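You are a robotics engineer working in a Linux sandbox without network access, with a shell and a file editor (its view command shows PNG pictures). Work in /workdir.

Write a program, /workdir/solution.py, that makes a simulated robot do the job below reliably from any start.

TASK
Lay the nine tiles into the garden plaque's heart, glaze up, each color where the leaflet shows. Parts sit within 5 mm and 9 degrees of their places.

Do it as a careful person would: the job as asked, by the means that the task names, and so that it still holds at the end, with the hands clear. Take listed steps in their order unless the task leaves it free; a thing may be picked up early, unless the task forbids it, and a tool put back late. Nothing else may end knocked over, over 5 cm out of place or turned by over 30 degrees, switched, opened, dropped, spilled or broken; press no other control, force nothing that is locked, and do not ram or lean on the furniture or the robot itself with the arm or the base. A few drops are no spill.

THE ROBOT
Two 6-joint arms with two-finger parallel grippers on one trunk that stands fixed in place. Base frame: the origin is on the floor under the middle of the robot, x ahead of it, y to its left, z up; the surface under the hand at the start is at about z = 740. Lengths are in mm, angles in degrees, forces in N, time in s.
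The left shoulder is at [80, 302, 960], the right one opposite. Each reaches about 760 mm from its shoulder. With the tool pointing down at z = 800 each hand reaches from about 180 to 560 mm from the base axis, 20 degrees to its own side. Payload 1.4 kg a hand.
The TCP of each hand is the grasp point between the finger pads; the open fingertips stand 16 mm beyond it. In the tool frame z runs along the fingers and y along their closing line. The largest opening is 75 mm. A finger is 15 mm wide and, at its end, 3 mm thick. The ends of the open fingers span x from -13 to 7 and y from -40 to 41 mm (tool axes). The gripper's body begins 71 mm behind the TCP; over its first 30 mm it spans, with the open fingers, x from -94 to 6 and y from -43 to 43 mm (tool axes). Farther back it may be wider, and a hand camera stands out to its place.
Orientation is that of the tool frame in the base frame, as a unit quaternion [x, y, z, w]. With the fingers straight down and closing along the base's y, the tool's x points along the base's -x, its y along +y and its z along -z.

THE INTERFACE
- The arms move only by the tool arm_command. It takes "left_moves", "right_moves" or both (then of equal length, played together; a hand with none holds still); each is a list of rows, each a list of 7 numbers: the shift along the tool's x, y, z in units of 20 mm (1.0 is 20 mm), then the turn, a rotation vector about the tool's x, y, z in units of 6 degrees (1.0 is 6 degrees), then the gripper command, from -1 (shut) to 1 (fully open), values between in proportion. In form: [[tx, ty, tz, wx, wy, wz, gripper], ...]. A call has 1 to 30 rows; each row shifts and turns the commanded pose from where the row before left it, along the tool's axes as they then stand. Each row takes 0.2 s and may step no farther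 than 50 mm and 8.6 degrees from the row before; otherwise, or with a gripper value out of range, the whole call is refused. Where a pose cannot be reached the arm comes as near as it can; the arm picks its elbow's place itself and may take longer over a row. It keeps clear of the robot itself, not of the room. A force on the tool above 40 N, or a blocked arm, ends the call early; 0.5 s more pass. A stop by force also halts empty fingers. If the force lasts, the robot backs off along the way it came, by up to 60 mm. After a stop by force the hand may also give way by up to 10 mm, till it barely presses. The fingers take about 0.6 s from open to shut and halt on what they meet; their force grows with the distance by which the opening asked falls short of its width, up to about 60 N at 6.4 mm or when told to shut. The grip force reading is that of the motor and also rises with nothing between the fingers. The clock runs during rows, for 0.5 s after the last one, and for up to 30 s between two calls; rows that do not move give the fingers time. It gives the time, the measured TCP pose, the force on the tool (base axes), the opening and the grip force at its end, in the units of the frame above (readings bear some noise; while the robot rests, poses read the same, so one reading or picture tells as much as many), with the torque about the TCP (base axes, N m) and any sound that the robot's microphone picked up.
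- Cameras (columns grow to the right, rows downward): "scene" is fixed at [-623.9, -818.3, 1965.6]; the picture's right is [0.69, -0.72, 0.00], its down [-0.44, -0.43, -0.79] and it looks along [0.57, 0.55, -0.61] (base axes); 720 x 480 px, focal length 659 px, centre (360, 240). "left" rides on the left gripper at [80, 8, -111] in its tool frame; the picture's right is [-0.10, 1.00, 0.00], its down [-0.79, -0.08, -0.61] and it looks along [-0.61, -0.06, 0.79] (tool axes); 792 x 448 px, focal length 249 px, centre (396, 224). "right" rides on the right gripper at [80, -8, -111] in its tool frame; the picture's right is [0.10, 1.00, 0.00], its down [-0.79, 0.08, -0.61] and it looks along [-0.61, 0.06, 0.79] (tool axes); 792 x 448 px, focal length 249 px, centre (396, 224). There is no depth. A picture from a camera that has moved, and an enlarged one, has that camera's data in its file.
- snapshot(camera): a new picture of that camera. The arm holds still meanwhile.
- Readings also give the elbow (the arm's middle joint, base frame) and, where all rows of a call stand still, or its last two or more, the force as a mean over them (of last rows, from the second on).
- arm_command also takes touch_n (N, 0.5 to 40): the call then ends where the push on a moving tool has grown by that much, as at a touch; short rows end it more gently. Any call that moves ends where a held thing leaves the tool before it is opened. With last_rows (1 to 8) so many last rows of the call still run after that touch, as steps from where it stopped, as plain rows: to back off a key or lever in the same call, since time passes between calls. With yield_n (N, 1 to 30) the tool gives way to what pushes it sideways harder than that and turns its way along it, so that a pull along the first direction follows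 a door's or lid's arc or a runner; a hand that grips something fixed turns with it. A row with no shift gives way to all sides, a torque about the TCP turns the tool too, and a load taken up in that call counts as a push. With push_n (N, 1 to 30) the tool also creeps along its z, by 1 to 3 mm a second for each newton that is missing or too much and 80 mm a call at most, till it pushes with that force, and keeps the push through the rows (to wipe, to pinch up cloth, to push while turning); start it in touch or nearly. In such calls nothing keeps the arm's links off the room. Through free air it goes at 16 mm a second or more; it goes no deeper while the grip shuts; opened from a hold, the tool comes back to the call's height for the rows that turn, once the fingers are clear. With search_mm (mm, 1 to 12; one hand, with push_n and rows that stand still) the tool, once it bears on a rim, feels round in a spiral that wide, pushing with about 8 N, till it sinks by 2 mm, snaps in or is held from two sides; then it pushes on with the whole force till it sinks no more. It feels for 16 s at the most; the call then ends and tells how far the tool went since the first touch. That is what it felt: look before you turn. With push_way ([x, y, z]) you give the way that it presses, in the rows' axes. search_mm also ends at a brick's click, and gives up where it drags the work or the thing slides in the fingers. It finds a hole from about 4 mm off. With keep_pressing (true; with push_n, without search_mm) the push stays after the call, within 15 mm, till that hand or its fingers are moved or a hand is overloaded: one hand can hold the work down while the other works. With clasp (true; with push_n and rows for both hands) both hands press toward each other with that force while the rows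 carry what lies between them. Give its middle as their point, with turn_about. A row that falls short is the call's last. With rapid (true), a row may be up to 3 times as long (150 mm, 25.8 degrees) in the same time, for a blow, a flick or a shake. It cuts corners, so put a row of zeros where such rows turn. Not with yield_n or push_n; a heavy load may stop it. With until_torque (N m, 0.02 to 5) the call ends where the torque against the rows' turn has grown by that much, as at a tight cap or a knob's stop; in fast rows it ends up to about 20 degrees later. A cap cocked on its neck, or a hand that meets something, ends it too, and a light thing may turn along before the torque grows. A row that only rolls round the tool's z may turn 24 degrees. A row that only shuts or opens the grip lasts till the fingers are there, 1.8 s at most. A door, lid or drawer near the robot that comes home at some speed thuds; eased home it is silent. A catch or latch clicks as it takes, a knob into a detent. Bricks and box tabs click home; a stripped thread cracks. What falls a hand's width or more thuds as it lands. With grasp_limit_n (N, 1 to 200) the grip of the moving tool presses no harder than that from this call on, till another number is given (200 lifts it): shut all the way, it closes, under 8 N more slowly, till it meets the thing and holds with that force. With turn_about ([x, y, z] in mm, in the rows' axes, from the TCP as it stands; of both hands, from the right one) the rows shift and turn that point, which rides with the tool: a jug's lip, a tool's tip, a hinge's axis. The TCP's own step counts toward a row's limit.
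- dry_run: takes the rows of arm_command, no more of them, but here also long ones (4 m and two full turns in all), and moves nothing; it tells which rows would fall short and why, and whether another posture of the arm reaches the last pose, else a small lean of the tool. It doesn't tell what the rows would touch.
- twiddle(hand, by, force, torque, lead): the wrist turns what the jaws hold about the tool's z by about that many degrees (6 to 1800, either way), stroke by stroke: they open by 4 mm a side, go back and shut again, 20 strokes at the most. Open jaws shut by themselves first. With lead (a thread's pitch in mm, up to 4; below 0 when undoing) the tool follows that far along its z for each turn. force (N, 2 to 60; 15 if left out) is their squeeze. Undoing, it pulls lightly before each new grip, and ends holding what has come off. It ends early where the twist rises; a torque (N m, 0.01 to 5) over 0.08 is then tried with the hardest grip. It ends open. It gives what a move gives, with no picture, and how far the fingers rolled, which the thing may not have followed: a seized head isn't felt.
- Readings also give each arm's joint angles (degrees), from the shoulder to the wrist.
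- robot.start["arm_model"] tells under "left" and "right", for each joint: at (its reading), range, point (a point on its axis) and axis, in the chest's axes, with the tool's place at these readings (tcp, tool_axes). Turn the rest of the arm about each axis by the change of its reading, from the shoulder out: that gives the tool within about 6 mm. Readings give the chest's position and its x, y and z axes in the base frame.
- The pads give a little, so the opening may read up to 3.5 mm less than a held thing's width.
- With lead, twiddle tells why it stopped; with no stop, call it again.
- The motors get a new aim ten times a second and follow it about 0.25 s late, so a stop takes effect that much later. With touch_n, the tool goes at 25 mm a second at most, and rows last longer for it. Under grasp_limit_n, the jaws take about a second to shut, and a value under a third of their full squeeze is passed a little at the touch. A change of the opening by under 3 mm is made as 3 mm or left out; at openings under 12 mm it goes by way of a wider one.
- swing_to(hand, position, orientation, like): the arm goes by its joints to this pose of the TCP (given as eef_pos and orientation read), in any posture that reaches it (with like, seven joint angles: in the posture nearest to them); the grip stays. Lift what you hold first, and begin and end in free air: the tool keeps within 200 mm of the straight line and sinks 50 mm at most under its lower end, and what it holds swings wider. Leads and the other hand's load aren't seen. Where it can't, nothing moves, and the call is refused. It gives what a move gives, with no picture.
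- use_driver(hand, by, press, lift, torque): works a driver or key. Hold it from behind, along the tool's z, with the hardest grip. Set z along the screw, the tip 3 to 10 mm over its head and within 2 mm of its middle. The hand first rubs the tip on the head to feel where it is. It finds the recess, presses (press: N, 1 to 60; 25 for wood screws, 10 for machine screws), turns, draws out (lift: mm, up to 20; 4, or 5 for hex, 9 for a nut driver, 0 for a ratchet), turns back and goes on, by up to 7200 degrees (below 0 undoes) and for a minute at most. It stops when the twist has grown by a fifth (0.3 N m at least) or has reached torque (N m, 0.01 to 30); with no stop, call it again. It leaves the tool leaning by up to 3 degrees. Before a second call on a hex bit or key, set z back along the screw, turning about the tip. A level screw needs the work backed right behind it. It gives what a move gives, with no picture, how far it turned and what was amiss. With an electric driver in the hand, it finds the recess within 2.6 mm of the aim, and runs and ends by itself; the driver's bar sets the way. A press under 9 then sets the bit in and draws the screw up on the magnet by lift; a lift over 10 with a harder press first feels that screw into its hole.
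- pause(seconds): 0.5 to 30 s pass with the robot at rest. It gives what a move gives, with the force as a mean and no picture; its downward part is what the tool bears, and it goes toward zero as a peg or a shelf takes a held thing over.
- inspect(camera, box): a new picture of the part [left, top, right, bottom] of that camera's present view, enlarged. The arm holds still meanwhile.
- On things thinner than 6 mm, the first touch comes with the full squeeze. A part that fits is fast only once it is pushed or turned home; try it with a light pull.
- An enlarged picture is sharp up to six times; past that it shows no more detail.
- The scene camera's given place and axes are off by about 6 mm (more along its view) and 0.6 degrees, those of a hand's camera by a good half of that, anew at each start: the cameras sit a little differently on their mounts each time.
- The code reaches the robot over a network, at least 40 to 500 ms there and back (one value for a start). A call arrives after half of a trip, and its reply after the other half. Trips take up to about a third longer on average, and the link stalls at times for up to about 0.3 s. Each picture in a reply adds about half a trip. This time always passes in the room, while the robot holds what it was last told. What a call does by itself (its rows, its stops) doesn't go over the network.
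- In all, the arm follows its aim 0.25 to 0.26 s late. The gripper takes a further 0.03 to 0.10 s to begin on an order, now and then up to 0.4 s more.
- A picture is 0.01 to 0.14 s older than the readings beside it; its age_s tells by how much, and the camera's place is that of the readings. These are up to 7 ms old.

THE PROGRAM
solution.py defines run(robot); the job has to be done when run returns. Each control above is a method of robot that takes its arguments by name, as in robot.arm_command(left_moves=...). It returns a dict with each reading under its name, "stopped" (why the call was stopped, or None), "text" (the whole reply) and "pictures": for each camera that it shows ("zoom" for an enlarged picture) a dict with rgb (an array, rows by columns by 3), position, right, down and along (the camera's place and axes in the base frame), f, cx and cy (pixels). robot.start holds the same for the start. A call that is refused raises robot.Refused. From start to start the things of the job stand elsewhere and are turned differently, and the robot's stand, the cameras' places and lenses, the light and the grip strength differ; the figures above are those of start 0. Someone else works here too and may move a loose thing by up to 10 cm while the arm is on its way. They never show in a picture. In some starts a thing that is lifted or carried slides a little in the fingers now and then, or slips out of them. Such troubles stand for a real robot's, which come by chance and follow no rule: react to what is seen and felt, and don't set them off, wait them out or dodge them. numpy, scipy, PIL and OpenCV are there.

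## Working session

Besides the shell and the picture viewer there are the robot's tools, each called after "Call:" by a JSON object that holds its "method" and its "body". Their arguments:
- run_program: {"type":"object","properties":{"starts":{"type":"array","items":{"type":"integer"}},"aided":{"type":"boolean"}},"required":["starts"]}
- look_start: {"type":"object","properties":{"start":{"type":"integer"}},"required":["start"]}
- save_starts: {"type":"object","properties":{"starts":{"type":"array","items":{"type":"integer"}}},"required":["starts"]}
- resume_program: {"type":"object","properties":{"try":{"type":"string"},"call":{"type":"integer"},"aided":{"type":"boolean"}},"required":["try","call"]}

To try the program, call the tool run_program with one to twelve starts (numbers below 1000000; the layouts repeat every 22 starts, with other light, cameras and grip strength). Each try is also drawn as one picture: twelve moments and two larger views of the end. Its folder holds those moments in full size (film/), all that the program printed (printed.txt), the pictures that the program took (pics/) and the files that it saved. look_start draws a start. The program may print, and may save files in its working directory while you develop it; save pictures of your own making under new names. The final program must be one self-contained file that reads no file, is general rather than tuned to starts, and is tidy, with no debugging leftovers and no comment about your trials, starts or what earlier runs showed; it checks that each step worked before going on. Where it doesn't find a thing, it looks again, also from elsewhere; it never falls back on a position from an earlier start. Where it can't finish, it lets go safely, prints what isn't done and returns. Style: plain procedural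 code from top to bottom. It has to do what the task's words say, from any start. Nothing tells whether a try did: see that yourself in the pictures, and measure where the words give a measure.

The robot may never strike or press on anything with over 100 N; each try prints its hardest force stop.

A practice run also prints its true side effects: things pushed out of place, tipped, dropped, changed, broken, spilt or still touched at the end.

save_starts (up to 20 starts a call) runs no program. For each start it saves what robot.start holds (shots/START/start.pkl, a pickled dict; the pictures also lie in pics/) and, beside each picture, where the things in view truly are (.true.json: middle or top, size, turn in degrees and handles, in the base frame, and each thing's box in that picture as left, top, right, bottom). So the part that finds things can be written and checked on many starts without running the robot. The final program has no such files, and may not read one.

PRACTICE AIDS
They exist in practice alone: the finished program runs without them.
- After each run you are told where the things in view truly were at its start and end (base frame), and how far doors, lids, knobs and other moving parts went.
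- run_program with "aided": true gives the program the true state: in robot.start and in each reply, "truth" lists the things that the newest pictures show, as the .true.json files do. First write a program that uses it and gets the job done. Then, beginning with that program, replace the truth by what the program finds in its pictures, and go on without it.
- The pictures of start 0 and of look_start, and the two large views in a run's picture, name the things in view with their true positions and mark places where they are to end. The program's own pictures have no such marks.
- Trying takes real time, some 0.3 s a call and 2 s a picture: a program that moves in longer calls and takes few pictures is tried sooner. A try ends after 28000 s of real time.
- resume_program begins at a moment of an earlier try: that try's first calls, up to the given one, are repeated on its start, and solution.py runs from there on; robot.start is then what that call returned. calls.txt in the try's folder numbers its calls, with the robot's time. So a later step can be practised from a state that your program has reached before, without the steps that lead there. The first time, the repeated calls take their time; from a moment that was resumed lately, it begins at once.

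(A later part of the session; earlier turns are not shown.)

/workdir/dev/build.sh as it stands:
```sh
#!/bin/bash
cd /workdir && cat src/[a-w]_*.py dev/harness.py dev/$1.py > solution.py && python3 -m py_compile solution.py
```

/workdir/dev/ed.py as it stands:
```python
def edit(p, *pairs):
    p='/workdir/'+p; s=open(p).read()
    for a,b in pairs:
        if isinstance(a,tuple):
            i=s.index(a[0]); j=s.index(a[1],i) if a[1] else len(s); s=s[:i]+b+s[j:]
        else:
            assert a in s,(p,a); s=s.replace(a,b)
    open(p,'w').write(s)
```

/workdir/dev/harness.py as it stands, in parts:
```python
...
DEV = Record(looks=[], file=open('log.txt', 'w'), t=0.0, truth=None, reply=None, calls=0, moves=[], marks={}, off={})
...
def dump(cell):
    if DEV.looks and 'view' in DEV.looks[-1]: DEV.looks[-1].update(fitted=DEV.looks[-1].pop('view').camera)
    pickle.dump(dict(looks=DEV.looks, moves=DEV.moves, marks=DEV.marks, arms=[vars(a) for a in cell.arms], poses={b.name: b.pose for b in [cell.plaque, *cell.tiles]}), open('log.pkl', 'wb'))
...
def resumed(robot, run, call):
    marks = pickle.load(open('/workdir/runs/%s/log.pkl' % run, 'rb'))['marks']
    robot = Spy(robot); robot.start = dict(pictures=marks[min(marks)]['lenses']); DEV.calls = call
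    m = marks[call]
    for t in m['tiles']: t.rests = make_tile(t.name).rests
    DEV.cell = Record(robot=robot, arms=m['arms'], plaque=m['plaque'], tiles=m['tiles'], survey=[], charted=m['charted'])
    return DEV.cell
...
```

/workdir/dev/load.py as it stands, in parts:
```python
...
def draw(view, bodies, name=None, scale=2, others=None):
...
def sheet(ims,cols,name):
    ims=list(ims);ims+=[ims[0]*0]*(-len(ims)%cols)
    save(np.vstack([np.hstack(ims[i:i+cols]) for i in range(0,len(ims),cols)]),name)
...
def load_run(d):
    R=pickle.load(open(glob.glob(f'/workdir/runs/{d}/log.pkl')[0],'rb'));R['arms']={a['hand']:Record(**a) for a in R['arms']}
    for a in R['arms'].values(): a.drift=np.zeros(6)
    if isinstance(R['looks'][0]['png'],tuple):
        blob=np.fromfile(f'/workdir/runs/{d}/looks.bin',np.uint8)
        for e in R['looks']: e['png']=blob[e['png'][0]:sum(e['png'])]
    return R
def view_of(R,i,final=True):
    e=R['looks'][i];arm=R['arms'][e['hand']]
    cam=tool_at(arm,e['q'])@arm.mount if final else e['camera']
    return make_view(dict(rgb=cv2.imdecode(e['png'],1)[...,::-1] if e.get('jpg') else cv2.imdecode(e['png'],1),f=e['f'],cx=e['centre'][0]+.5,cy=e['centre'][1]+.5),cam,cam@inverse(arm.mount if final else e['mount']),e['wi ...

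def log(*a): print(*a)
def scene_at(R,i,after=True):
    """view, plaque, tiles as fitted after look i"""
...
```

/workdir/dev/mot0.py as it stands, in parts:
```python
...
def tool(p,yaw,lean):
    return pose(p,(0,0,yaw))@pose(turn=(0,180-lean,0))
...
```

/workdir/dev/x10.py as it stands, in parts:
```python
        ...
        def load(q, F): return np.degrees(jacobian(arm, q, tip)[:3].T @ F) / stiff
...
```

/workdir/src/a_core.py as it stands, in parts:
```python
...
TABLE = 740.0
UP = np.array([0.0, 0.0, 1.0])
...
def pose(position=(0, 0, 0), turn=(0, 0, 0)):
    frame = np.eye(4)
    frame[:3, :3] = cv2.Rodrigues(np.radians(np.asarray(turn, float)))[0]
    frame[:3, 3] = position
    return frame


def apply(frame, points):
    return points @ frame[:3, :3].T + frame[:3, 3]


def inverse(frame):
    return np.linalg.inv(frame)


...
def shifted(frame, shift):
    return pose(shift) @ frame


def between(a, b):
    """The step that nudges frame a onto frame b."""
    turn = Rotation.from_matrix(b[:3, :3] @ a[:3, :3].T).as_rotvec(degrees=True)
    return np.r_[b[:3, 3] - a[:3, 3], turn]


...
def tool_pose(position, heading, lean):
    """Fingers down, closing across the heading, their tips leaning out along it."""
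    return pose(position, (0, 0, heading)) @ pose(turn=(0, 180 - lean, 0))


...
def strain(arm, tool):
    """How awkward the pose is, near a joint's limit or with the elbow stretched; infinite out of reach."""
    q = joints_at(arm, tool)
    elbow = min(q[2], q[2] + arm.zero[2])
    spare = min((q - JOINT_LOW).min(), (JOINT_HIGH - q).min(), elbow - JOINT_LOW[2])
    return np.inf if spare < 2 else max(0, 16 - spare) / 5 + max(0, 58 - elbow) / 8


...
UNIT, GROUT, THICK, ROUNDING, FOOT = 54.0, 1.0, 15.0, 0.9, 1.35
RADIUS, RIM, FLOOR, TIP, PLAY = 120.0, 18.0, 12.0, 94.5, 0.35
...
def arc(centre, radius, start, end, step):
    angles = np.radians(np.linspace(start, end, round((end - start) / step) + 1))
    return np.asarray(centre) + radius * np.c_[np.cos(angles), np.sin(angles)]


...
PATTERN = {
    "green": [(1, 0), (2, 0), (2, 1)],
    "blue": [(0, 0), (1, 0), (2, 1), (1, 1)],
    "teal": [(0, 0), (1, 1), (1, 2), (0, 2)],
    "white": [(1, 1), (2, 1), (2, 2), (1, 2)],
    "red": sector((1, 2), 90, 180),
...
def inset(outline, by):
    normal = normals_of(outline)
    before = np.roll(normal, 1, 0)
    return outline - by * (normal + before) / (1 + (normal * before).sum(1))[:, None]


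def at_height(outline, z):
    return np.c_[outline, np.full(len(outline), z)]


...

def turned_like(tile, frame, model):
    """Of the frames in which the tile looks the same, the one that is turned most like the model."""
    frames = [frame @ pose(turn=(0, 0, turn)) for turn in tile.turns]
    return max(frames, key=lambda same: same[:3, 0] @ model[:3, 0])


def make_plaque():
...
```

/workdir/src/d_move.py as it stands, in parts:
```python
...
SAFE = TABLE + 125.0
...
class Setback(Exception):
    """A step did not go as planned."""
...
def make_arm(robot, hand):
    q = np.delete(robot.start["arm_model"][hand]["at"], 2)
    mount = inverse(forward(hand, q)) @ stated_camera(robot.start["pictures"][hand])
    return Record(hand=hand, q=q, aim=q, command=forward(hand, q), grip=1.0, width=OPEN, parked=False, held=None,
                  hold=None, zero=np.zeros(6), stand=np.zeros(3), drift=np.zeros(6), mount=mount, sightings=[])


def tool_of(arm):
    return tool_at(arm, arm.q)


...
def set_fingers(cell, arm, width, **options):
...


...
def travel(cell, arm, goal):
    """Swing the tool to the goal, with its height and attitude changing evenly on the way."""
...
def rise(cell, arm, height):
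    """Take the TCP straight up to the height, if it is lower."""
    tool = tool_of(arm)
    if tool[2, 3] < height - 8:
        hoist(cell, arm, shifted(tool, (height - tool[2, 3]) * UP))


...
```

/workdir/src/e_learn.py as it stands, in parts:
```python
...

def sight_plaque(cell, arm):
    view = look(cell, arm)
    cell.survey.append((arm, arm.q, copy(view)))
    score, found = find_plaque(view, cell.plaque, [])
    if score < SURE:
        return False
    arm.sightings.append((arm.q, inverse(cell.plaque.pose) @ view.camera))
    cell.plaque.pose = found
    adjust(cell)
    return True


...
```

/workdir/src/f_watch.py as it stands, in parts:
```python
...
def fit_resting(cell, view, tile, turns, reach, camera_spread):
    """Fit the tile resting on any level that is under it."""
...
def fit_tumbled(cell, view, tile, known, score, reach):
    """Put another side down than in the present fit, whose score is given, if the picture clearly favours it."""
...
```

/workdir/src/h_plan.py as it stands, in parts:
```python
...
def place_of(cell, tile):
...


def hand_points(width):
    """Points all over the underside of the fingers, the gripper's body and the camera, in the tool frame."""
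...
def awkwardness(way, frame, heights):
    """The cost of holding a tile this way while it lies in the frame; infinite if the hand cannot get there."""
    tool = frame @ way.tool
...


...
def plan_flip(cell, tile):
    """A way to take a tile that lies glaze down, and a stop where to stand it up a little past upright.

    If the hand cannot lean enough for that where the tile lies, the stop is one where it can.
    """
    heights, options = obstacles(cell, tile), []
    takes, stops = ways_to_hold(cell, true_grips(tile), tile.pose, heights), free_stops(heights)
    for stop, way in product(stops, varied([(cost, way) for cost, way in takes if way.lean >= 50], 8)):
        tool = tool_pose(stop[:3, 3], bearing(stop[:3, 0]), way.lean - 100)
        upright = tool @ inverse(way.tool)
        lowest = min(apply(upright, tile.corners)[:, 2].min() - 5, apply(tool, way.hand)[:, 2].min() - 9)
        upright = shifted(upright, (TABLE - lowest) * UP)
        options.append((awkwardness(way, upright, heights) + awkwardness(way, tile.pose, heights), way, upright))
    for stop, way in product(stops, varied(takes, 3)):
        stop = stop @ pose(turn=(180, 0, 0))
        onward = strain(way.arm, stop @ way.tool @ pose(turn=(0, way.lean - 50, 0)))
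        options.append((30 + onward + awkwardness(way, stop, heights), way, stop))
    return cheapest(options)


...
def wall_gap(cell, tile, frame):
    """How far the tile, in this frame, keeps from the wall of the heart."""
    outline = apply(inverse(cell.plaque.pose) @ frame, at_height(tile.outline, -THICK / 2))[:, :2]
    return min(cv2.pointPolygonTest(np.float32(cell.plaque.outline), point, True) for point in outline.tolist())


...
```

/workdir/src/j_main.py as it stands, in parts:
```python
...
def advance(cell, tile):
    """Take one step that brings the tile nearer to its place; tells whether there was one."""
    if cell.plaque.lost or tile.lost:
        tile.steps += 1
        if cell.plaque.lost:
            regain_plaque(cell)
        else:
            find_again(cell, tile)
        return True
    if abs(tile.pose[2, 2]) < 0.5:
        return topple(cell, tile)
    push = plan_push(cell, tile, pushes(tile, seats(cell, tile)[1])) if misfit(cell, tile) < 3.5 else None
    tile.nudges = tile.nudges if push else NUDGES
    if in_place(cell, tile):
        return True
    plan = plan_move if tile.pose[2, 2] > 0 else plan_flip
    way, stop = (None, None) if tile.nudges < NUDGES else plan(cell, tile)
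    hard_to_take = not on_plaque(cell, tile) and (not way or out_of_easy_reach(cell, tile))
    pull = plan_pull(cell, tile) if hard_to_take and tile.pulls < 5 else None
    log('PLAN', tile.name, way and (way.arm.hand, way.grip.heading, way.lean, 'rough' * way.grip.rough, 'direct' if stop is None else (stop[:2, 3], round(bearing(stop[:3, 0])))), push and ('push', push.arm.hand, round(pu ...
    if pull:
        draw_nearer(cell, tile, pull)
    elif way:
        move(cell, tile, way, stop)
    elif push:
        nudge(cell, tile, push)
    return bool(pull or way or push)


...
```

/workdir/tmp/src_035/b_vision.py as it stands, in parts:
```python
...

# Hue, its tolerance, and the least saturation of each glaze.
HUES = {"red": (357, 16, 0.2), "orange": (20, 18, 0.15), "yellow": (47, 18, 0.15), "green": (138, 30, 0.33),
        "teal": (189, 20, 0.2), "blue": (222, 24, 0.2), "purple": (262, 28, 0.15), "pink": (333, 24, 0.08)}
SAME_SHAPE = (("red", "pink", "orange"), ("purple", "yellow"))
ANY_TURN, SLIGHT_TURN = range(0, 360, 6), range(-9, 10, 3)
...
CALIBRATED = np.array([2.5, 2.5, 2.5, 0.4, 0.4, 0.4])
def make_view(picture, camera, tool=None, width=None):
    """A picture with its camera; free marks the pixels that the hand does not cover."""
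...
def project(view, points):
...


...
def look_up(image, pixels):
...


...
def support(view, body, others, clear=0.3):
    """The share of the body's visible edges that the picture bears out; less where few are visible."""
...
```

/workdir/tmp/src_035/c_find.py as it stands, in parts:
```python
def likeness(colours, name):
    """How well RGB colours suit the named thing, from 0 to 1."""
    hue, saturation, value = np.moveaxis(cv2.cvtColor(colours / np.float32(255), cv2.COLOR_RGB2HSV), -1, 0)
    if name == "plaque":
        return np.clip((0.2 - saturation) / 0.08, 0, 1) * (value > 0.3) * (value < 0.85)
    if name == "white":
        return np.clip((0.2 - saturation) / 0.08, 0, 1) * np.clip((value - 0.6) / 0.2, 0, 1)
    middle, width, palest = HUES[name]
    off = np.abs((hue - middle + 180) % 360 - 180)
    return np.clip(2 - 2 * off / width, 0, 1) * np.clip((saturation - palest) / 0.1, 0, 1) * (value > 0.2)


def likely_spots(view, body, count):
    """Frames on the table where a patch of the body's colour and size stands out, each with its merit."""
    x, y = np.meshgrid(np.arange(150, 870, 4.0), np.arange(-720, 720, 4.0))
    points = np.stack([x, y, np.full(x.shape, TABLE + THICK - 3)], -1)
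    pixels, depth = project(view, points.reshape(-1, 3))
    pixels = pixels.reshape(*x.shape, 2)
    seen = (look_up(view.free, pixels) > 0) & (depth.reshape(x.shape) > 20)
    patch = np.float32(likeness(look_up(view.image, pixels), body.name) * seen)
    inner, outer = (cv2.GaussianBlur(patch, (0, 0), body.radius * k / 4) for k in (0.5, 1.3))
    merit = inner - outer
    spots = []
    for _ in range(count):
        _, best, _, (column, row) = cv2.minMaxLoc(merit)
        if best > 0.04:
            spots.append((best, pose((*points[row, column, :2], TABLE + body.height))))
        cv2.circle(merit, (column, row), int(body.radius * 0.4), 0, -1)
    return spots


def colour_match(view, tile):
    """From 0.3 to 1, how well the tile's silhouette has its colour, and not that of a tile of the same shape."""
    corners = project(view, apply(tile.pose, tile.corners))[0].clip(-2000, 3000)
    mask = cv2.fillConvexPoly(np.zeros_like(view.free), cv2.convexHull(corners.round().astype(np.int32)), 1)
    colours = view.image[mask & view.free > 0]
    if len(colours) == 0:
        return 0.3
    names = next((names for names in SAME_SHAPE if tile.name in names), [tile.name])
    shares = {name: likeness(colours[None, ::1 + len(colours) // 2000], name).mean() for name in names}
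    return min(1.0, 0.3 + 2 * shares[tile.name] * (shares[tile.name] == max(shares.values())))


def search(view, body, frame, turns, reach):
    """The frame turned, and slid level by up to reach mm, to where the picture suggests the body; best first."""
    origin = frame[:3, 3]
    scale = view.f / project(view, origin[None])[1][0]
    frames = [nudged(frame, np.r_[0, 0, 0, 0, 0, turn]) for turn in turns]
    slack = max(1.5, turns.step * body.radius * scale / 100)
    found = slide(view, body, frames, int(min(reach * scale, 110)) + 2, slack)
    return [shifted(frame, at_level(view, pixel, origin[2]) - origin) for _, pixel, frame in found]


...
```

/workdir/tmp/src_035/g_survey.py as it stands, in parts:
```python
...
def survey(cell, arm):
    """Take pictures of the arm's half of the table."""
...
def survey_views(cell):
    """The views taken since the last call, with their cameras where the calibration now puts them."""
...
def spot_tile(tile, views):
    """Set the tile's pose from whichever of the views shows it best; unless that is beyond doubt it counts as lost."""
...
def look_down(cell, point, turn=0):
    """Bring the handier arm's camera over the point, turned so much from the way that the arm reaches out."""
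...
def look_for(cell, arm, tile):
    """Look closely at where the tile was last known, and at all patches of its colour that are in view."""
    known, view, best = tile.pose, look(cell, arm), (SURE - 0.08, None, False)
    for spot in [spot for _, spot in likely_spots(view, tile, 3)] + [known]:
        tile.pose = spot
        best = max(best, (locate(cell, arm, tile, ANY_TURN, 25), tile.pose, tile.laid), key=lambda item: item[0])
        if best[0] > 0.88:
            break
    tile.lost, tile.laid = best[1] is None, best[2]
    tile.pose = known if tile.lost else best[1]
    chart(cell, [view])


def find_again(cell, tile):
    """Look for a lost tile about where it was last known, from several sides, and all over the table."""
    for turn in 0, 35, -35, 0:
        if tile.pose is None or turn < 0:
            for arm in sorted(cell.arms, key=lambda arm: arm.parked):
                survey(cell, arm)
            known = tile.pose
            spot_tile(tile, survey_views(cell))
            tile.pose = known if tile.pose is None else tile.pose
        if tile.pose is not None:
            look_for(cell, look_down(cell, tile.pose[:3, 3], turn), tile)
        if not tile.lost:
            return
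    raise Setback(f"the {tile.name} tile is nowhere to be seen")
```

View /workdir/tmp/a.png

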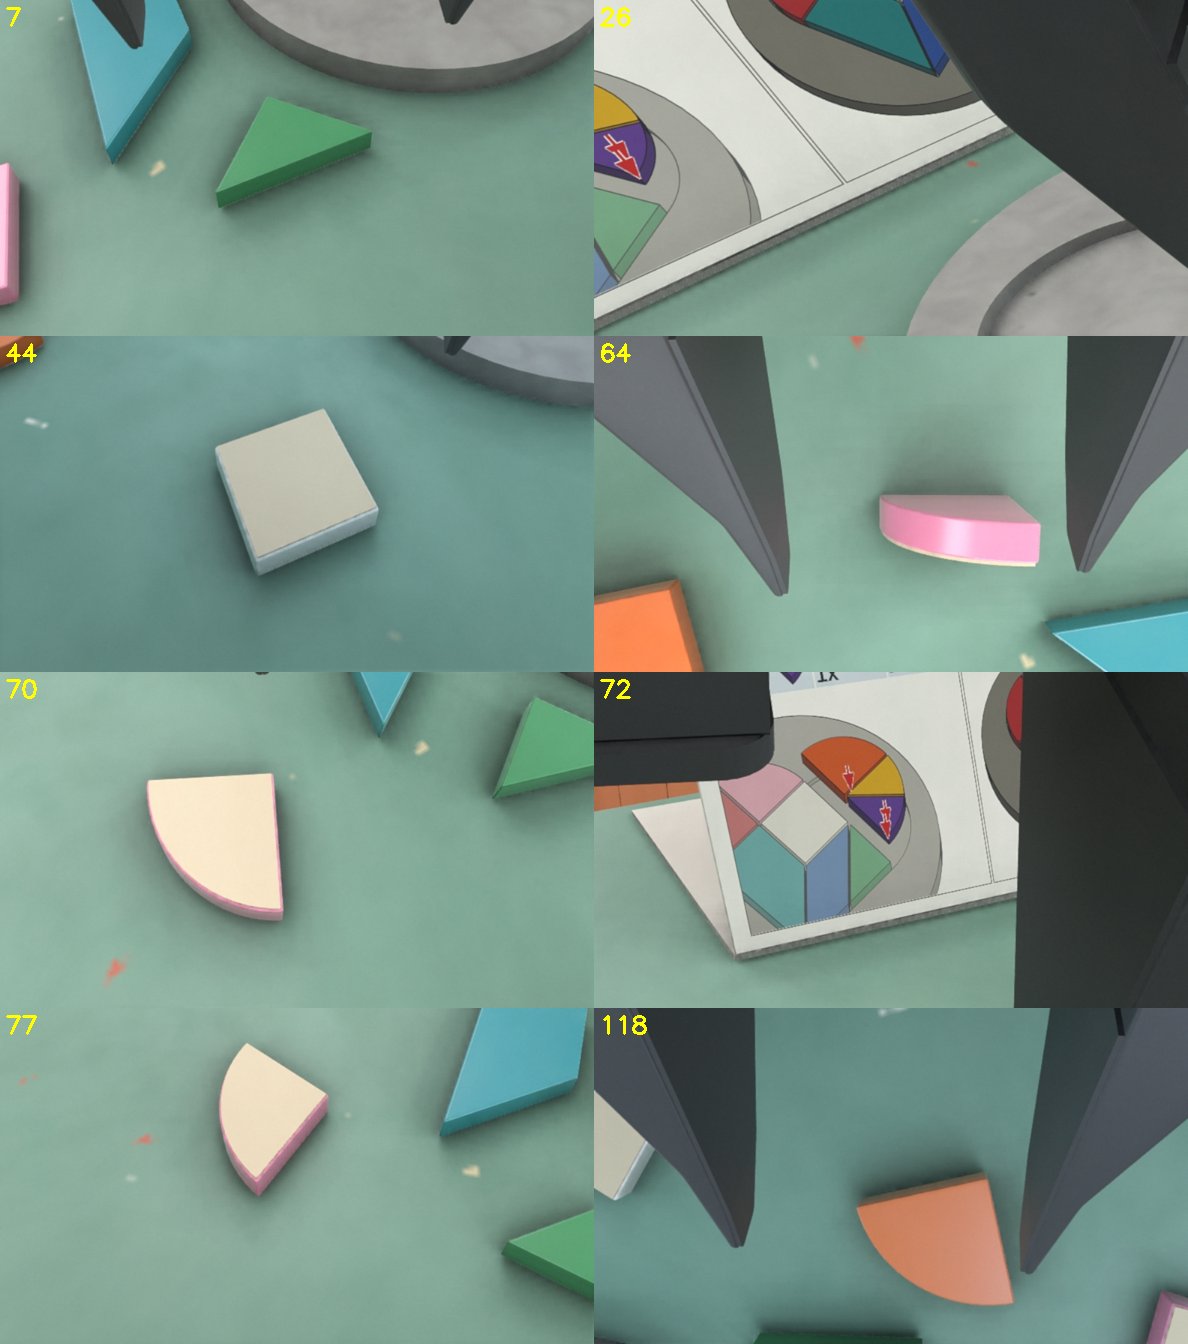

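```bash
cd /workdir/dev; cat > ds_col.py <<'EOF'
exec(open('load.py').read())
import re
def hsv(c): return cv2.cvtColor(np.float32(c/255).reshape(1,-1,3),cv2.COLOR_RGB2HSV)[0]
out=[]
for d in sorted(glob.glob('/workdir/runs/035_*')+glob.glob('/workdir/runs/029_*')+glob.glob('/workdir/runs/025_*')):
    run=os.path.basename(d);R=load_run(run);L=R['looks']
    grey={}
    for i,e in enumerate(L[:24]):
        if e['f']<260 and i in (1,2,3,4,5,6,12,13,14,15,16,17):
            v=view_of(R,i,False);v.camera=e['fitted'];P=make_plaque();P.pose=e['poses']['plaque']
            if support(v,P,[P])>.8:
                pts=apply(P.pose,at_height(np.vstack([arc((0,0),r,0,350,10) for r in (20,35,50,112)]),FLOOR+3))
                px=project(v,pts)[0];c=look_up(v.image,px)[look_up(v.free,px)>0];c=np.median(c,0);grey.setdefault(e['hand'],[]).append(c/c.mean())
    print(run,{h[0]:(np.mean(g,0),np.std(g,0).max().round(3)) for h,g in grey.items()})
    last=None
    for l in open(d+'/log.txt'):
        w=l.split()
        if len(w)>2 and w[1]=='look': last=int(w[2])
        if len(w)>3 and w[1]=='locate' and float(w[3])>.85 and last+1<len(L):
            if L[last+1]['held']: continue
            v,B=scene_at(R,last);t=[b for b in B if b.name==w[2]][0]
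            if support(v,t,B)<.8: continue
            def sample(pts):
                m=cv2.fillConvexPoly(np.zeros_like(v.free),cv2.convexHull(project(v,apply(t.pose,pts))[0].round().astype(np.int32)),1);return m&v.free>0
            top=sample(at_height(inset(t.outline,2),THICK/2));allm=sample(t.corners)
            if top.sum()<200: continue
            a=v.image[top];b=v.image[allm]
            out.append(dict(run=run,i=last,name=t.name,top=a[::1+len(a)//300],all=b[::1+len(b)//500],grey=np.mean(grey[L[last]['hand']],0)))
pickle.dump(out,open('/workdir/tmp/ds_col.pkl','wb'));print(len(out))
EOF
time python3 ds_col.py | sed 's/array//g; s/np.float32//g'
```

```text
025_start0 {'l': (([0.99, 1.02, 0.99], dtype=float32), (0.002)), 'r': (([1.02, 1.02, 0.97], dtype=float32), (0.002))}
025_start10 {'l': (([0.98, 1.01, 1.01], dtype=float32), (0.002)), 'r': (([0.99, 1.01, 1.  ], dtype=float32), (0.002))}
025_start12 {'l': (([1.  , 1.02, 0.98], dtype=float32), (0.002)), 'r': (([1.01, 1.02, 0.96], dtype=float32), (0.003))}
025_start19 {'l': (([1.02, 1.03, 0.95], dtype=float32), (0.002)), 'r': (([1.04, 1.01, 0.95], dtype=float32), (0.002))}
025_start3 {'l': (([0.99, 1.  , 1.  ], dtype=float32), (0.003)), 'r': (([1.01, 1.01, 0.98], dtype=float32), (0.002))}
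025_start5 {'l': (([1.02, 1.01, 0.97], dtype=float32), (0.002)), 'r': (([0.98, 1.  , 1.02], dtype=float32), (0.002))}
029_start0 {'l': (([0.99, 1.02, 0.99], dtype=float32), (0.002)), 'r': (([1.02, 1.02, 0.96], dtype=float32), (0.002))}
029_start13 {'l': (([0.99, 1.  , 1.  ], dtype=float32), (0.002)), 'r': (([0.99, 1.  , 1.01], dtype=float32), (0.002))}
029_start17 {'l': (([1.04, 1.01, 0.95], dtype=float32), (0.002)), 'r': (([0.99, 1.02, 0.99], dtype=float32), (0.001))}
029_start3 {'l': (([0.99, 1.  , 1.01], dtype=float32), (0.002)), 'r': (([1.01, 1.  , 0.99], dtype=float32), (0.002))}
029_start5 {'l': (([1.02, 1.01, 0.97], dtype=float32), (0.002)), 'r': (([0.98, 1.  , 1.02], dtype=float32), (0.001))}
029_start9 {'l': (([0.96, 1.01, 1.03], dtype=float32), (0.002)), 'r': (([0.96, 1.  , 1.03], dtype=float32), (0.003))}
035_start111 {'l': (([1.01, 1.01, 0.99], dtype=float32), (0.002)), 'r': (([1.  , 1.01, 1.  ], dtype=float32), (0.002))}
035_start112 {'l': (([1.01, 1.01, 0.98], dtype=float32), (0.002)), 'r': (([0.94, 1.02, 1.04], dtype=float32), (0.003))}
035_start114 {'l': (([0.96, 1.  , 1.04], dtype=float32), (0.002)), 'r': (([0.95, 1.02, 1.03], dtype=float32), (0.002))}
035_start116 {'l': (([0.99, 1.03, 0.98], dtype=float32), (0.003)), 'r': (([1.01, 1.02, 0.97], dtype=float32), (0.002))}
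035_start117 {'l': (([0.99, 1.01, 1.  ], dtype=float32), (0.002)), 'r': (([0.99, 1.01, 1.  ], dtype=float32), (0.002))}
035_start118 {'l': (([0.99, 1.01, 1.  ], dtype=float32), (0.003)), 'r': (([0.96, 1.02, 1.03], dtype=float32), (0.0))}
035_start120 {'l': (([1.03, 1.02, 0.96], dtype=float32), (0.002)), 'r': (([1.  , 1.02, 0.98], dtype=float32), (0.002))}
035_start121 {'l': (([1.  , 1.02, 0.98], dtype=float32), (0.002)), 'r': (([1.01, 1.02, 0.97], dtype=float32), (0.002))}
035_start122 {'l': (([0.99, 1.02, 0.99], dtype=float32), (0.002)), 'r': (([0.99, 1.01, 0.99], dtype=float32), (0.003))}
035_start124 {'l': (([1.03, 1.01, 0.96], dtype=float32), (0.004)), 'r': (([1.  , 1.01, 0.99], dtype=float32), (0.003))}
1181
real	3m0.319s
user	2m56.271s
sys	0m1.224s
```

```bash
cd /workdir/dev; cat > /tmp/v.py <<'EOF'
exec(open('load.py').read())
def hsv(c): return cv2.cvtColor(np.float32(c/255).reshape(1,-1,3),cv2.COLOR_RGB2HSV)[0]
def wb(c,g): return np.minimum(c*(g.max()/g),255)
D=pickle.load(open('/workdir/tmp/ds_col.pkl','rb'))
for n in PATTERN:
    H=np.array([hsv(np.median(wb(d['top'],d['grey']),0))[0] for d in D if d['name']==n])
    h=(H[:,0]+30)%360-30
    print(n,len(H),'hue',np.percentile(h,[0,5,50,95,100]).round(),'sat',np.percentile(H[:,1],[0,5,20,50,100]),'val',np.percentile(H[:,2],[0,50,100]))
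R=load_run('036_start112');L=R['looks'];G=dict(left=np.array([1.01,1.01,.98]),right=np.array([.94,1.02,1.04]))
for i,e in enumerate(L):
    if not (577<=e['t']<=690 or 900<=e['t']<=1210): continue
    v=view_of(R,i,False)
    for n,p in (('white',(311,-9,755)),('pink',(480,202,755))):
        if n=='pink' and e['t']<900: continue
        px,dep=project(v,np.array([p])+np.array([[0,0,0],[4,0,0],[-4,0,0],[0,4,0],[0,-4,0]])+np.array([12,20,0])*1)
        if (look_up(v.free,px)>0).all() and v.f/dep[0]>1:
            c=look_up(v.image,px);print(i,e['hand'][0],n,hsv(wb(np.median(c,0),G[e['hand']]))[0],end=' | ')
EOF
python3 /tmp/v.py
```

```text
green 162 hue [136. 139. 143. 148. 161.] sat [0.13 0.22 0.27 0.39 0.62] val [0.46 0.65 0.94]
blue 84 hue [220. 221. 222. 227. 228.] sat [0.29 0.32 0.37 0.55 0.71] val [0.62 0.79 1.  ]
teal 129 hue [188. 188. 190. 196. 197.] sat [0.26 0.29 0.34 0.53 0.69] val [0.51 0.7  0.95]
white 103 hue [  0.   0. 227. 254. 323.] sat [0.   0.   0.01 0.02 0.04] val [0.8  0.94 1.  ]
red 153 hue [-17.  -8.  -4.  -3.  -1.] sat [0.2  0.34 0.41 0.5  0.7 ] val [0.63 0.79 0.99]
pink 128 hue [-30. -29. -26. 320. 330.] sat [0.05 0.15 0.28 0.33 0.42] val [0.74 0.89 1.  ]
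purple 136 hue [253. 258. 261. 262. 265.] sat [0.23 0.29 0.37 0.44 0.58] val [0.6  0.78 1.  ]
yellow 168 hue [40. 41. 45. 55. 60.] sat [0.17 0.32 0.44 0.62 0.87] val [0.73 0.92 1.  ]
orange 118 hue [  2.  12.  19.  22. 326.] sat [0.06 0.31 0.51 0.64 0.84] val [0.73 0.9  1.  ]
24 l white [34.05  0.17  0.91] | 25 l white [35.1   0.17  0.96] | 29 l white [34.19  0.18  0.88] | 30 l white [35.03  0.16  0.97] | 34 l white [34.56  0.17  0.94] | 44 r white [31.42  0.17  0.85] | 45 r white [32.3   0.16  0.92] | 46 r white [31.83  0.18  0.82] | 48 r white [32.62  0.17  0.83] | 70 l pink [37.34  0.16  0.98] | 71 l white [36.    0.17  0.95] | 73 l pink [33.64  0.15  0.98] | 75 l pink [34.57  0.16  0.88] | 77 l pink [36.3   0.16  0.95] | 78 l pink [49.76  0.11  1.  ] | 121 l white [36.56  0.17  0.89] | 123 l pink [52.86  0.1   1.  ] | 
```

```bash
cd /workdir/dev; cat > /tmp/e1.py <<'EOF'
import sys; sys.path.insert(0,'/workdir/dev')
from ed import edit
edit('src/c_find.py',
("""    middle, width, palest = HUES[name]
    off = np.abs((hue - middle + 180) % 360 - 180)
    return np.clip(2 - 2 * off / width, 0, 1) * np.clip((saturation - palest) / 0.1, 0, 1) * (value > 0.2)
""", """    middle, width, palest = HUES[name]
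    off = np.abs((hue - middle + 180) % 360 - 180)
    suits = np.clip(2 - 2 * off / width, 0, 1) * np.clip((saturation - palest) / 0.1, 0, 1) * (value > 0.2)
    return suits * (saturation < 0.24) if name == "clay" else suits
"""),
("def likely_spots(view, body, count):\n    \"\"\"Frames on the table where a patch of the body's colour and size stands out",
 "def likely_spots(view, body, count, colour=None):\n    \"\"\"Frames on the table where a patch of the body's size and colour stands out"),
("look_up(view.image, pixels), body.name)", "look_up(view.image, pixels), colour or body.name)"),
(("def colour_match(", "def search("), '''def silhouette(view, points):
    corners = project(view, points)[0].clip(-2000, 3000).round().astype(np.int32)
    return cv2.fillConvexPoly(np.zeros_like(view.free), cv2.convexHull(corners), 1) & view.free > 0


def share_of(view, mask, name):
    colours = view.image[mask]
    return likeness(colours[None, ::1 + len(colours) // 2000], name).mean() if len(colours) else 0.0


def colour_match(view, tile):
    """From 0.3 to 1, how well the tile shows its own glaze, and bare clay just where its back faces the camera."""
    side = np.sign(apply(inverse(tile.pose), view.camera[:3, 3])[2])
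    face = silhouette(view, apply(tile.pose, at_height(tile.outline, side * THICK / 2)))
    if (share_of(view, face, "clay") > share_of(view, face, tile.name) + 0.1) != (side < 0):
        return 0.3
    glazed = silhouette(view, apply(tile.pose, tile.corners)) & ~(face & (side < 0))
    names = next((names for names in SAME_SHAPE if tile.name in names), [tile.name])
    shares = {name: share_of(view, glazed, name) for name in names}
    return min(1.0, 0.3 + 2 * shares[tile.name] * (shares[tile.name] == max(shares.values())))


'''))
edit('src/b_vision.py',
("# Hue, its tolerance, and the least saturation of each glaze.", "# Hue, its tolerance, and the least saturation of each glaze and of the tiles' bare backs."),
('"pink": (333, 24, 0.08)}', '"pink": (333, 24, 0.08),\n        "clay": (38, 22, 0.04)}'))
edit('src/e_learn.py',
("""    tool = tool_of(arm)
    return make_view(picture, tool @ arm.mount, tool, arm.width)
""", """    tool, balanced = tool_of(arm), np.minimum(picture["rgb"] * arm.gains + 0.5, 255)
    return make_view(dict(picture, rgb=balanced), tool @ arm.mount, tool, arm.width)
"""),
("""    arm.sightings.append((arm.q, inverse(cell.plaque.pose) @ view.camera))
""", """    arm.sightings.append((arm.q, inverse(cell.plaque.pose) @ view.camera))
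    floor = silhouette(view, apply(cell.plaque.pose, at_height(cell.plaque.outline, FLOOR)))
    grey = np.median(view.image[floor], axis=0) / arm.gains
    arm.gains = grey.max() / grey
"""),
("def sight_plaque(cell, arm):\n", "def sight_plaque(cell, arm):\n    \"\"\"Note where the camera sees the plaque, and balance the camera's colours on its grey.\"\"\"\n"))
edit('src/d_move.py',
("""hold=None, zero=np.zeros(6), stand=np.zeros(3), drift=np.zeros(6), mount=mount, sightings=[])""",
 """hold=None, zero=np.zeros(6), stand=np.zeros(3), drift=np.zeros(6), mount=mount, sightings=[],
                  gains=np.ones(3))"""))
edit('src/a_core.py',
('''    """How awkward the pose is, near a joint's limit or with the elbow stretched; infinite out of reach."""''',
 '''    """How awkward the pose is: near a joint's limit, stretched, or with the wrist at the trunk; infinite out of reach."""'''),
("""    return np.inf if spare < 2 else max(0, 16 - spare) / 5 + max(0, 58 - elbow) / 8
""", """    room = np.hypot(*(tool[:2, 3] - 166 * tool[:2, 2]))
    return np.inf if spare < 2 else max(0, 16 - spare) / 5 + max(0, 58 - elbow) / 8 + max(0, 250 - room) / 10
"""))
edit('dev/harness.py', ("    for t in m['tiles']: t.rests", "    for a in m['arms']: a.gains = getattr(a, 'gains', np.ones(3))\n    for t in m['tiles']: t.rests"))
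EOF
python3 /tmp/e1.py; cat > /tmp/v.py <<'EOF'
exec(open('load.py').read())
def wb(c,g): return np.uint8(np.minimum(c*(g.max()/g)+.5,255))
D=pickle.load(open('/workdir/tmp/ds_col.pkl','rb'))
for n in PATTERN:
    S=[d for d in D if d['name']==n]
    m=np.array([likeness(wb(d['top'],d['grey'])[None],'clay').mean()-likeness(wb(d['top'],d['grey'])[None],n).mean() for d in S])
    names = next((names for names in SAME_SHAPE if n in names), [n])
    own=np.array([likeness(wb(d['all'],d['grey'])[None],n).mean() for d in S])
    oth=np.array([max([0]+[likeness(wb(d['all'],d['grey'])[None],o).mean() for o in names if o!=n]) for d in S])
    raw=np.array([likeness(d['all'][None],n).mean()-max([0]+[likeness(d['all'][None],o).mean() for o in names if o!=n]) for d in S])
    print(n,'clay-own',np.sort(m)[-3:],'own',np.sort(own)[:4],'own-other',np.sort(own-oth)[:4],'raw',np.sort(raw)[:4])
EOF
python3 /tmp/v.py
```

```text
green clay-own [0. 0. 0.] own [0.08 0.1  0.12 0.14] own-other [0.08 0.1  0.12 0.14] raw [0.09 0.14 0.15 0.16]
blue clay-own [-0.97 -0.95 -0.84] own [0.78 0.83 0.84 0.84] own-other [0.78 0.83 0.84 0.84] raw [0.77 0.83 0.83 0.84]
teal clay-own [-0.7  -0.67 -0.65] own [0.59 0.64 0.64 0.7 ] own-other [0.59 0.64 0.64 0.7 ] raw [0.58 0.58 0.62 0.66]
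white clay-own [-1.   -0.99 -0.99] own [0.66 0.68 0.68 0.69] own-other [0.66 0.68 0.68 0.69] raw [0.66 0.68 0.68 0.68]
red clay-own [-0.81 -0.68 -0.32] own [0.5  0.64 0.64 0.64] own-other [0.14 0.37 0.38 0.41] raw [0.   0.19 0.21 0.25]
pink clay-own [-0. -0. -0.] own [0.21 0.25 0.35 0.37] own-other [0.21 0.25 0.31 0.35] raw [0.28 0.31 0.35 0.4 ]
purple clay-own [-1.   -0.99 -0.71] own [0.51 0.55 0.55 0.55] own-other [0.51 0.54 0.54 0.55] raw [0.5  0.53 0.53 0.54]
yellow clay-own [-0.56 -0.18 -0.05] own [0.52 0.52 0.52 0.53] own-other [0.19 0.25 0.25 0.26] raw [0.19 0.25 0.26 0.27]
orange clay-own [-0.33 -0.29 -0.01] own [0.41 0.57 0.57 0.57] own-other [0.4  0.51 0.53 0.54] raw [0.44 0.58 0.58 0.6 ]
```

```bash
cd /workdir/dev; cat > /tmp/e1.py <<'EOF'
import sys; sys.path.insert(0,'/workdir/dev')
from ed import edit
edit('src/g_survey.py',
('''and at all patches of its colour that are in view."""''', '''and at the patches in view of its colour or of bare clay."""'''),
("""    for spot in [spot for _, spot in likely_spots(view, tile, 3)] + [known]:
""", """    spots = likely_spots(view, tile, 3) + likely_spots(view, tile, 2, "clay")
    for spot in sorted([spot for _, spot in spots] + [known], key=lambda spot: np.hypot(*(spot - known)[:2, 3]) // 120):
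"""),
(("    for turn in 0, 35, -35, 0:\n        if tile.pose is None", "    raise Setback(f\"the {tile.name} tile is nowhere"),
"""    known = tile.pose
    for turn in 0, 35, -35, 0:
        if known is None or turn < 0:
            for arm in sorted(cell.arms, key=lambda arm: arm.parked):
                survey(cell, arm)
            spot_tile(tile, survey_views(cell))
        if tile.pose is not None:
            look_for(cell, look_down(cell, tile.pose[:3, 3], turn), tile)
        if not tile.lost:
            return
        tile.pose = known
"""))
edit('src/h_plan.py',
("""        options.append((awkwardness(way, upright, heights) + awkwardness(way, tile.pose, heights), way, upright))
""", """        cost = awkwardness(way, tile.pose, heights) + awkwardness(way, upright, heights) + (upright[2, 3] - TABLE) / 6
        options.append((cost, way, upright))
"""), ("30 + onward", "40 + onward"))
EOF
python3 /tmp/e1.py; cat > /tmp/v.py <<'EOF'
exec(open('load.py').read())
def log(*a): pass
R=load_run('036_start112');L=R['looks'];G=dict(left=np.array([1.01,1.01,.98]),right=np.array([.94,1.02,1.04]))
def at(t): return [i for i,e in enumerate(L) if abs(e['t']-t)<0.2]
for i,name,xy in [(44,'white',(314,3)),(70,'pink',(487,222)),(77,'pink',(487,222)),(64,'pink',(470,205)),(118,'orange',(405,118)),(at(503.2)[0],'white',None),(at(513.5)[-1],'white',None),(at(540.9)[0],'white',None),(at(543.6)[0],'white',None),(at(860.8)[-1],'pink',None),(at(866.7)[0],'pink',None),(at(869.4)[0],'pink',None),(7,'green',None)]:
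    v,B=scene_at(R,i,False);g=G[L[i]['hand']];v.image=np.uint8(np.minimum(v.image*(g.max()/g)+.5,255))
    cell=Record(plaque=B[0],tiles=B[1:]);tile=[b for b in B if b.name==name][0]
    tile.pose=known=pose((*(xy or tile.pose[:2,3]),TABLE+7.5))
    s=fit_resting(cell,v,tile,ANY_TURN,25,CALIBRATED)*colour_match(v,tile)
    print(i,name,'flat %.2f'%s,'-> %.2f'%fit_tumbled(cell,v,tile,known,s,25),tile.pose[:3,3],tile.pose[:3,2])
for i,name in (at(584.5)[0],'white'),(at(904.4)[0],'pink'),(at(920.5)[0],'pink'):
    v,B=scene_at(R,i,False);tile=[b for b in B if b.name==name][0]
    print(i,[(round(m,2),s[:2,3]) for m,s in likely_spots(v,tile,2,'clay')])
EOF
python3 /tmp/v.py
```

```text
44 white flat 0.30 -> 0.30 [315.14   4.19 747.5 ] [-0. -0.  1.]
70 pink flat 0.29 -> 0.95 [473.13 217.42 747.5 ] [ 0.  0. -1.]
77 pink flat 0.27 -> 0.83 [474.38 218.85 747.5 ] [ 0.  0. -1.]
64 pink flat 0.42 -> 0.90 [462.3  195.43 761.9 ] [ 0.33  0.94 -0.  ]
118 orange flat 1.00 -> 1.00 [396.41 130.4  747.5 ] [0. 0. 1.]
15 white flat 0.36 -> 0.36 [351.41 -31.12 747.5 ] [-0.  0.  1.]
20 white flat 0.33 -> 0.33 [345.23  13.18 747.5 ] [ 0. -0.  1.]
21 white flat 0.13 -> 0.13 [305.34 -20.45 747.5 ] [0. 0. 1.]
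22 white flat 0.14 -> 0.81 [338.83 -22.09 766.  ] [-0.71  0.7  -0.  ]
66 pink flat 0.23 -> 0.95 [463.04 192.76 761.9 ] [0.35 0.93 0.  ]
67 pink flat 0.33 -> 0.94 [461.83 193.11 761.9 ] [0.35 0.94 0.  ]
68 pink flat 0.28 -> 1.00 [462.49 192.42 761.9 ] [0.35 0.94 0.  ]
7 green flat 0.75 -> 0.75 [441.29  71.25 747.5 ] [-0.  0.  1.]
25 [(0.59, array([318.,   4.])), (0.17, array([ 174., -720.]))]
71 [(0.6, array([318.,   0.])), (0.57, array([478., 216.]))]
76 [(0.37, array([618., 540.])), (0.34, array([470., 532.]))]
```

```bash
cd /workdir/dev; cat > /tmp/e1.py <<'EOF'
import sys; sys.path.insert(0,'/workdir/dev')
from ed import edit
edit('src/c_find.py', ("np.clip((value - 0.6) / 0.2, 0, 1)", "np.clip((value - 0.35) / 0.45, 0, 1)"),
("""    return min(1.0, 0.3 + 2 * shares[tile.name] * (shares[tile.name] == max(shares.values())))
""", """    return min(1.0, 0.3 + 2 * shares[tile.name] + 0.4 * (side < 0)) if max(shares, key=shares.get) == tile.name else 0.3
"""))
EOF
python3 /tmp/e1.py; sed -i "s/'white',None)/'white',(338,-22))/g" /tmp/v.py; python3 /tmp/v.py | head -9;  cat > /tmp/v2.py <<'EOF'
exec(open('load.py').read())
R=load_run('036_start112');L=R['looks']
ims=[]
for i in (15,20,21,22):
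    v,B=scene_at(R,i);im=draw(v,B,scale=1);im=np.ascontiguousarray(cv2.resize(im,(594,336))[::-1,::-1]);cv2.putText(im,str(i),(5,25),0,.8,(255,255,0),2);ims.append(im)
sheet(ims,2,'a')
EOF
python3 /tmp/v2.py
```

```text
44 white flat 0.30 -> 0.94 [315.86   4.48 747.5 ] [ 0.  0. -1.]
70 pink flat 0.29 -> 0.95 [473.13 217.42 747.5 ] [ 0.  0. -1.]
77 pink flat 0.27 -> 0.83 [474.38 218.85 747.5 ] [ 0.  0. -1.]
64 pink flat 0.42 -> 0.90 [462.3  195.43 761.9 ] [ 0.33  0.94 -0.  ]
118 orange flat 1.00 -> 1.00 [396.41 130.4  747.5 ] [0. 0. 1.]
15 white flat 0.28 -> 0.28 [351.15 -30.35 747.5 ] [-0.  0.  1.]
20 white flat 0.25 -> 0.25 [369.58 -13.59 747.5 ] [0. 0. 1.]
21 white flat 0.16 -> 0.16 [337.83 -22.47 747.5 ] [-0. -0.  1.]
22 white flat 0.14 -> 0.14 [305.89 -20.36 747.5 ] [-0.  0.  1.]
```

View /workdir/tmp/a.png

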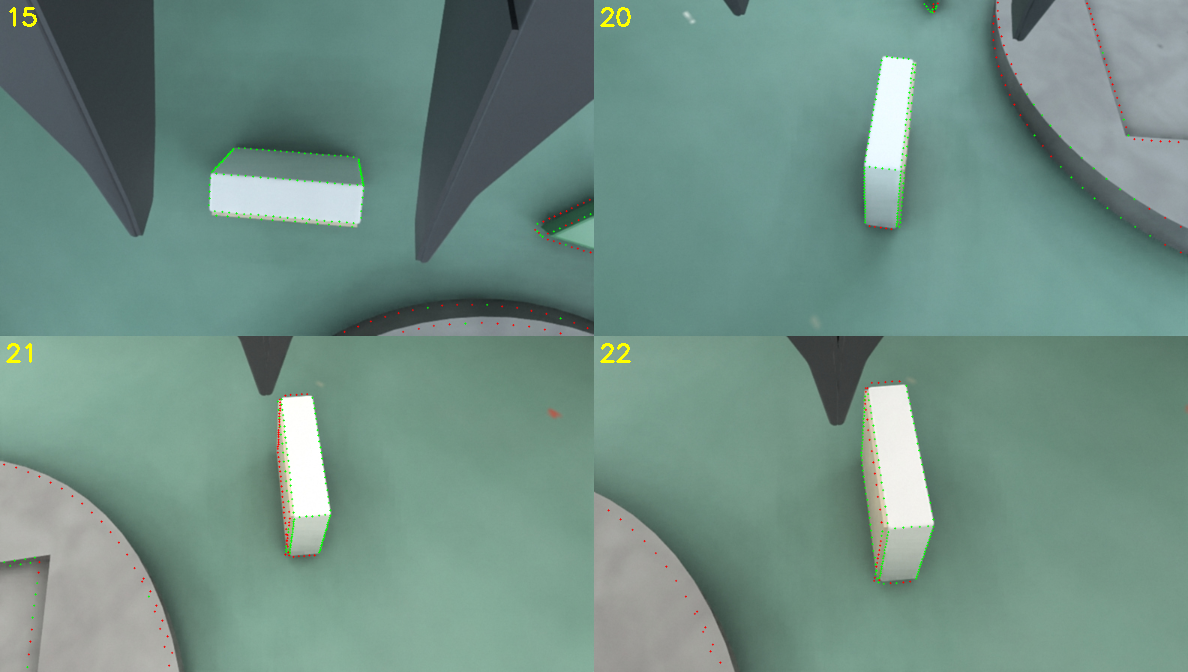

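```bash
cd /workdir/dev; cat > /tmp/e1.py <<'EOF'
import sys; sys.path.insert(0,'/workdir/dev')
from ed import edit
edit('src/c_find.py', 
("""    if (share_of(view, face, "clay") > share_of(view, face, tile.name) + 0.1) != (side < 0):
        return 0.3
""", """    bare = share_of(view, face, "clay") > share_of(view, face, tile.name) + 0.1
    if bare != (side < 0) and not standing(tile):
        return 0.3
"""),
("and bare clay just where its back faces the camera.", "and bare clay on top just if it lies glaze down."))
edit('src/a_core.py', ("def turned_like(", "def standing(tile):\n    return abs(tile.pose[2, 2]) < 0.5\n\n\ndef turned_like("))
edit('src/j_main.py', ("    if abs(tile.pose[2, 2]) < 0.5:", "    if standing(tile):"))
EOF
python3 /tmp/e1.py; python3 /tmp/v.py | head -9
cat > x18.py <<'EOF'
LIMIT = 2500
_lay, _set_down = lay, set_down
DEV.rng, DEV.drops = None, {}
def sabotage(cell, arm, where):
    if DEV.rng is None:
        DEV.rng = np.random.default_rng(int(abs(cell.robot.start['left_eef_pos'][0] * 100)))
        DEV.drops = {n: DEV.rng.random() for n in DEV.rng.choice(list(PATTERN), 3, replace=False)}
    tile, rng = arm.held, DEV.rng
    if tile.name not in DEV.drops: return
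    share = DEV.drops.pop(tile.name)
    here = tool_of(arm)
    spot = here[:3, 3] + min(1, 0.2 + 1.1 * share) * (where[:3, 3] - here[:3, 3]) + np.r_[rng.uniform(-25, 25, 2), 0]
    lean = np.degrees(np.arcsin(here[2, 0] * -1))
    options = []
    for heading in range(0, 360, 15):
        for new in (lean - rng.uniform(35, 95), lean + rng.uniform(35, 60)):
            tool = tool_pose((*spot[:2], 0), heading, np.clip(new, -50, 58))
            low = min(apply(tool @ arm.hold, tile.corners)[:, 2].min() - 36, apply(tool, hand_points(60))[:, 2].min() - 42)
            tool = shifted(tool, (TABLE - low) * UP)
            options.append((strain(arm, tool) + (tool @ arm.hold)[2, 2] * rng.uniform(0, 4) + abs(between(here, tool)[5]) / 90, tool))
    cost, tool = min(options, key=lambda o: o[0])
    if cost == np.inf: return
    travel(cell, arm, tool)
    log('SETBACK sabotage', tile.name, tool[:2, 3] - cell.plaque.pose[:2, 3], 'up %.1f' % (tool @ arm.hold)[2, 2])
    set_fingers(cell, arm, 75)
    rise(cell, arm, SAFE + 10)
    set_fingers(cell, arm, 0)
    raise Setback('dropped')
def lay(cell, arm):
    sabotage(cell, arm, place_of(cell, arm.held))
    _lay(cell, arm)
EOF
cd ..; dev/build.sh x18
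```

```text
44 white flat 0.30 -> 0.94 [315.86   4.48 747.5 ] [ 0.  0. -1.]
70 pink flat 0.29 -> 0.95 [473.13 217.42 747.5 ] [ 0.  0. -1.]
77 pink flat 0.27 -> 0.83 [474.38 218.85 747.5 ] [ 0.  0. -1.]
64 pink flat 0.42 -> 0.90 [462.3  195.43 761.9 ] [ 0.33  0.94 -0.  ]
118 orange flat 1.00 -> 1.00 [396.41 130.4  747.5 ] [0. 0. 1.]
15 white flat 0.28 -> 0.28 [351.15 -30.35 747.5 ] [-0.  0.  1.]
20 white flat 0.25 -> 0.96 [341.98 -19.5  766.  ] [-0.7   0.71 -0.  ]
21 white flat 0.16 -> 0.16 [337.83 -22.47 747.5 ] [-0. -0.  1.]
22 white flat 0.14 -> 0.14 [305.89 -20.36 747.5 ] [-0.  0.  1.]
```

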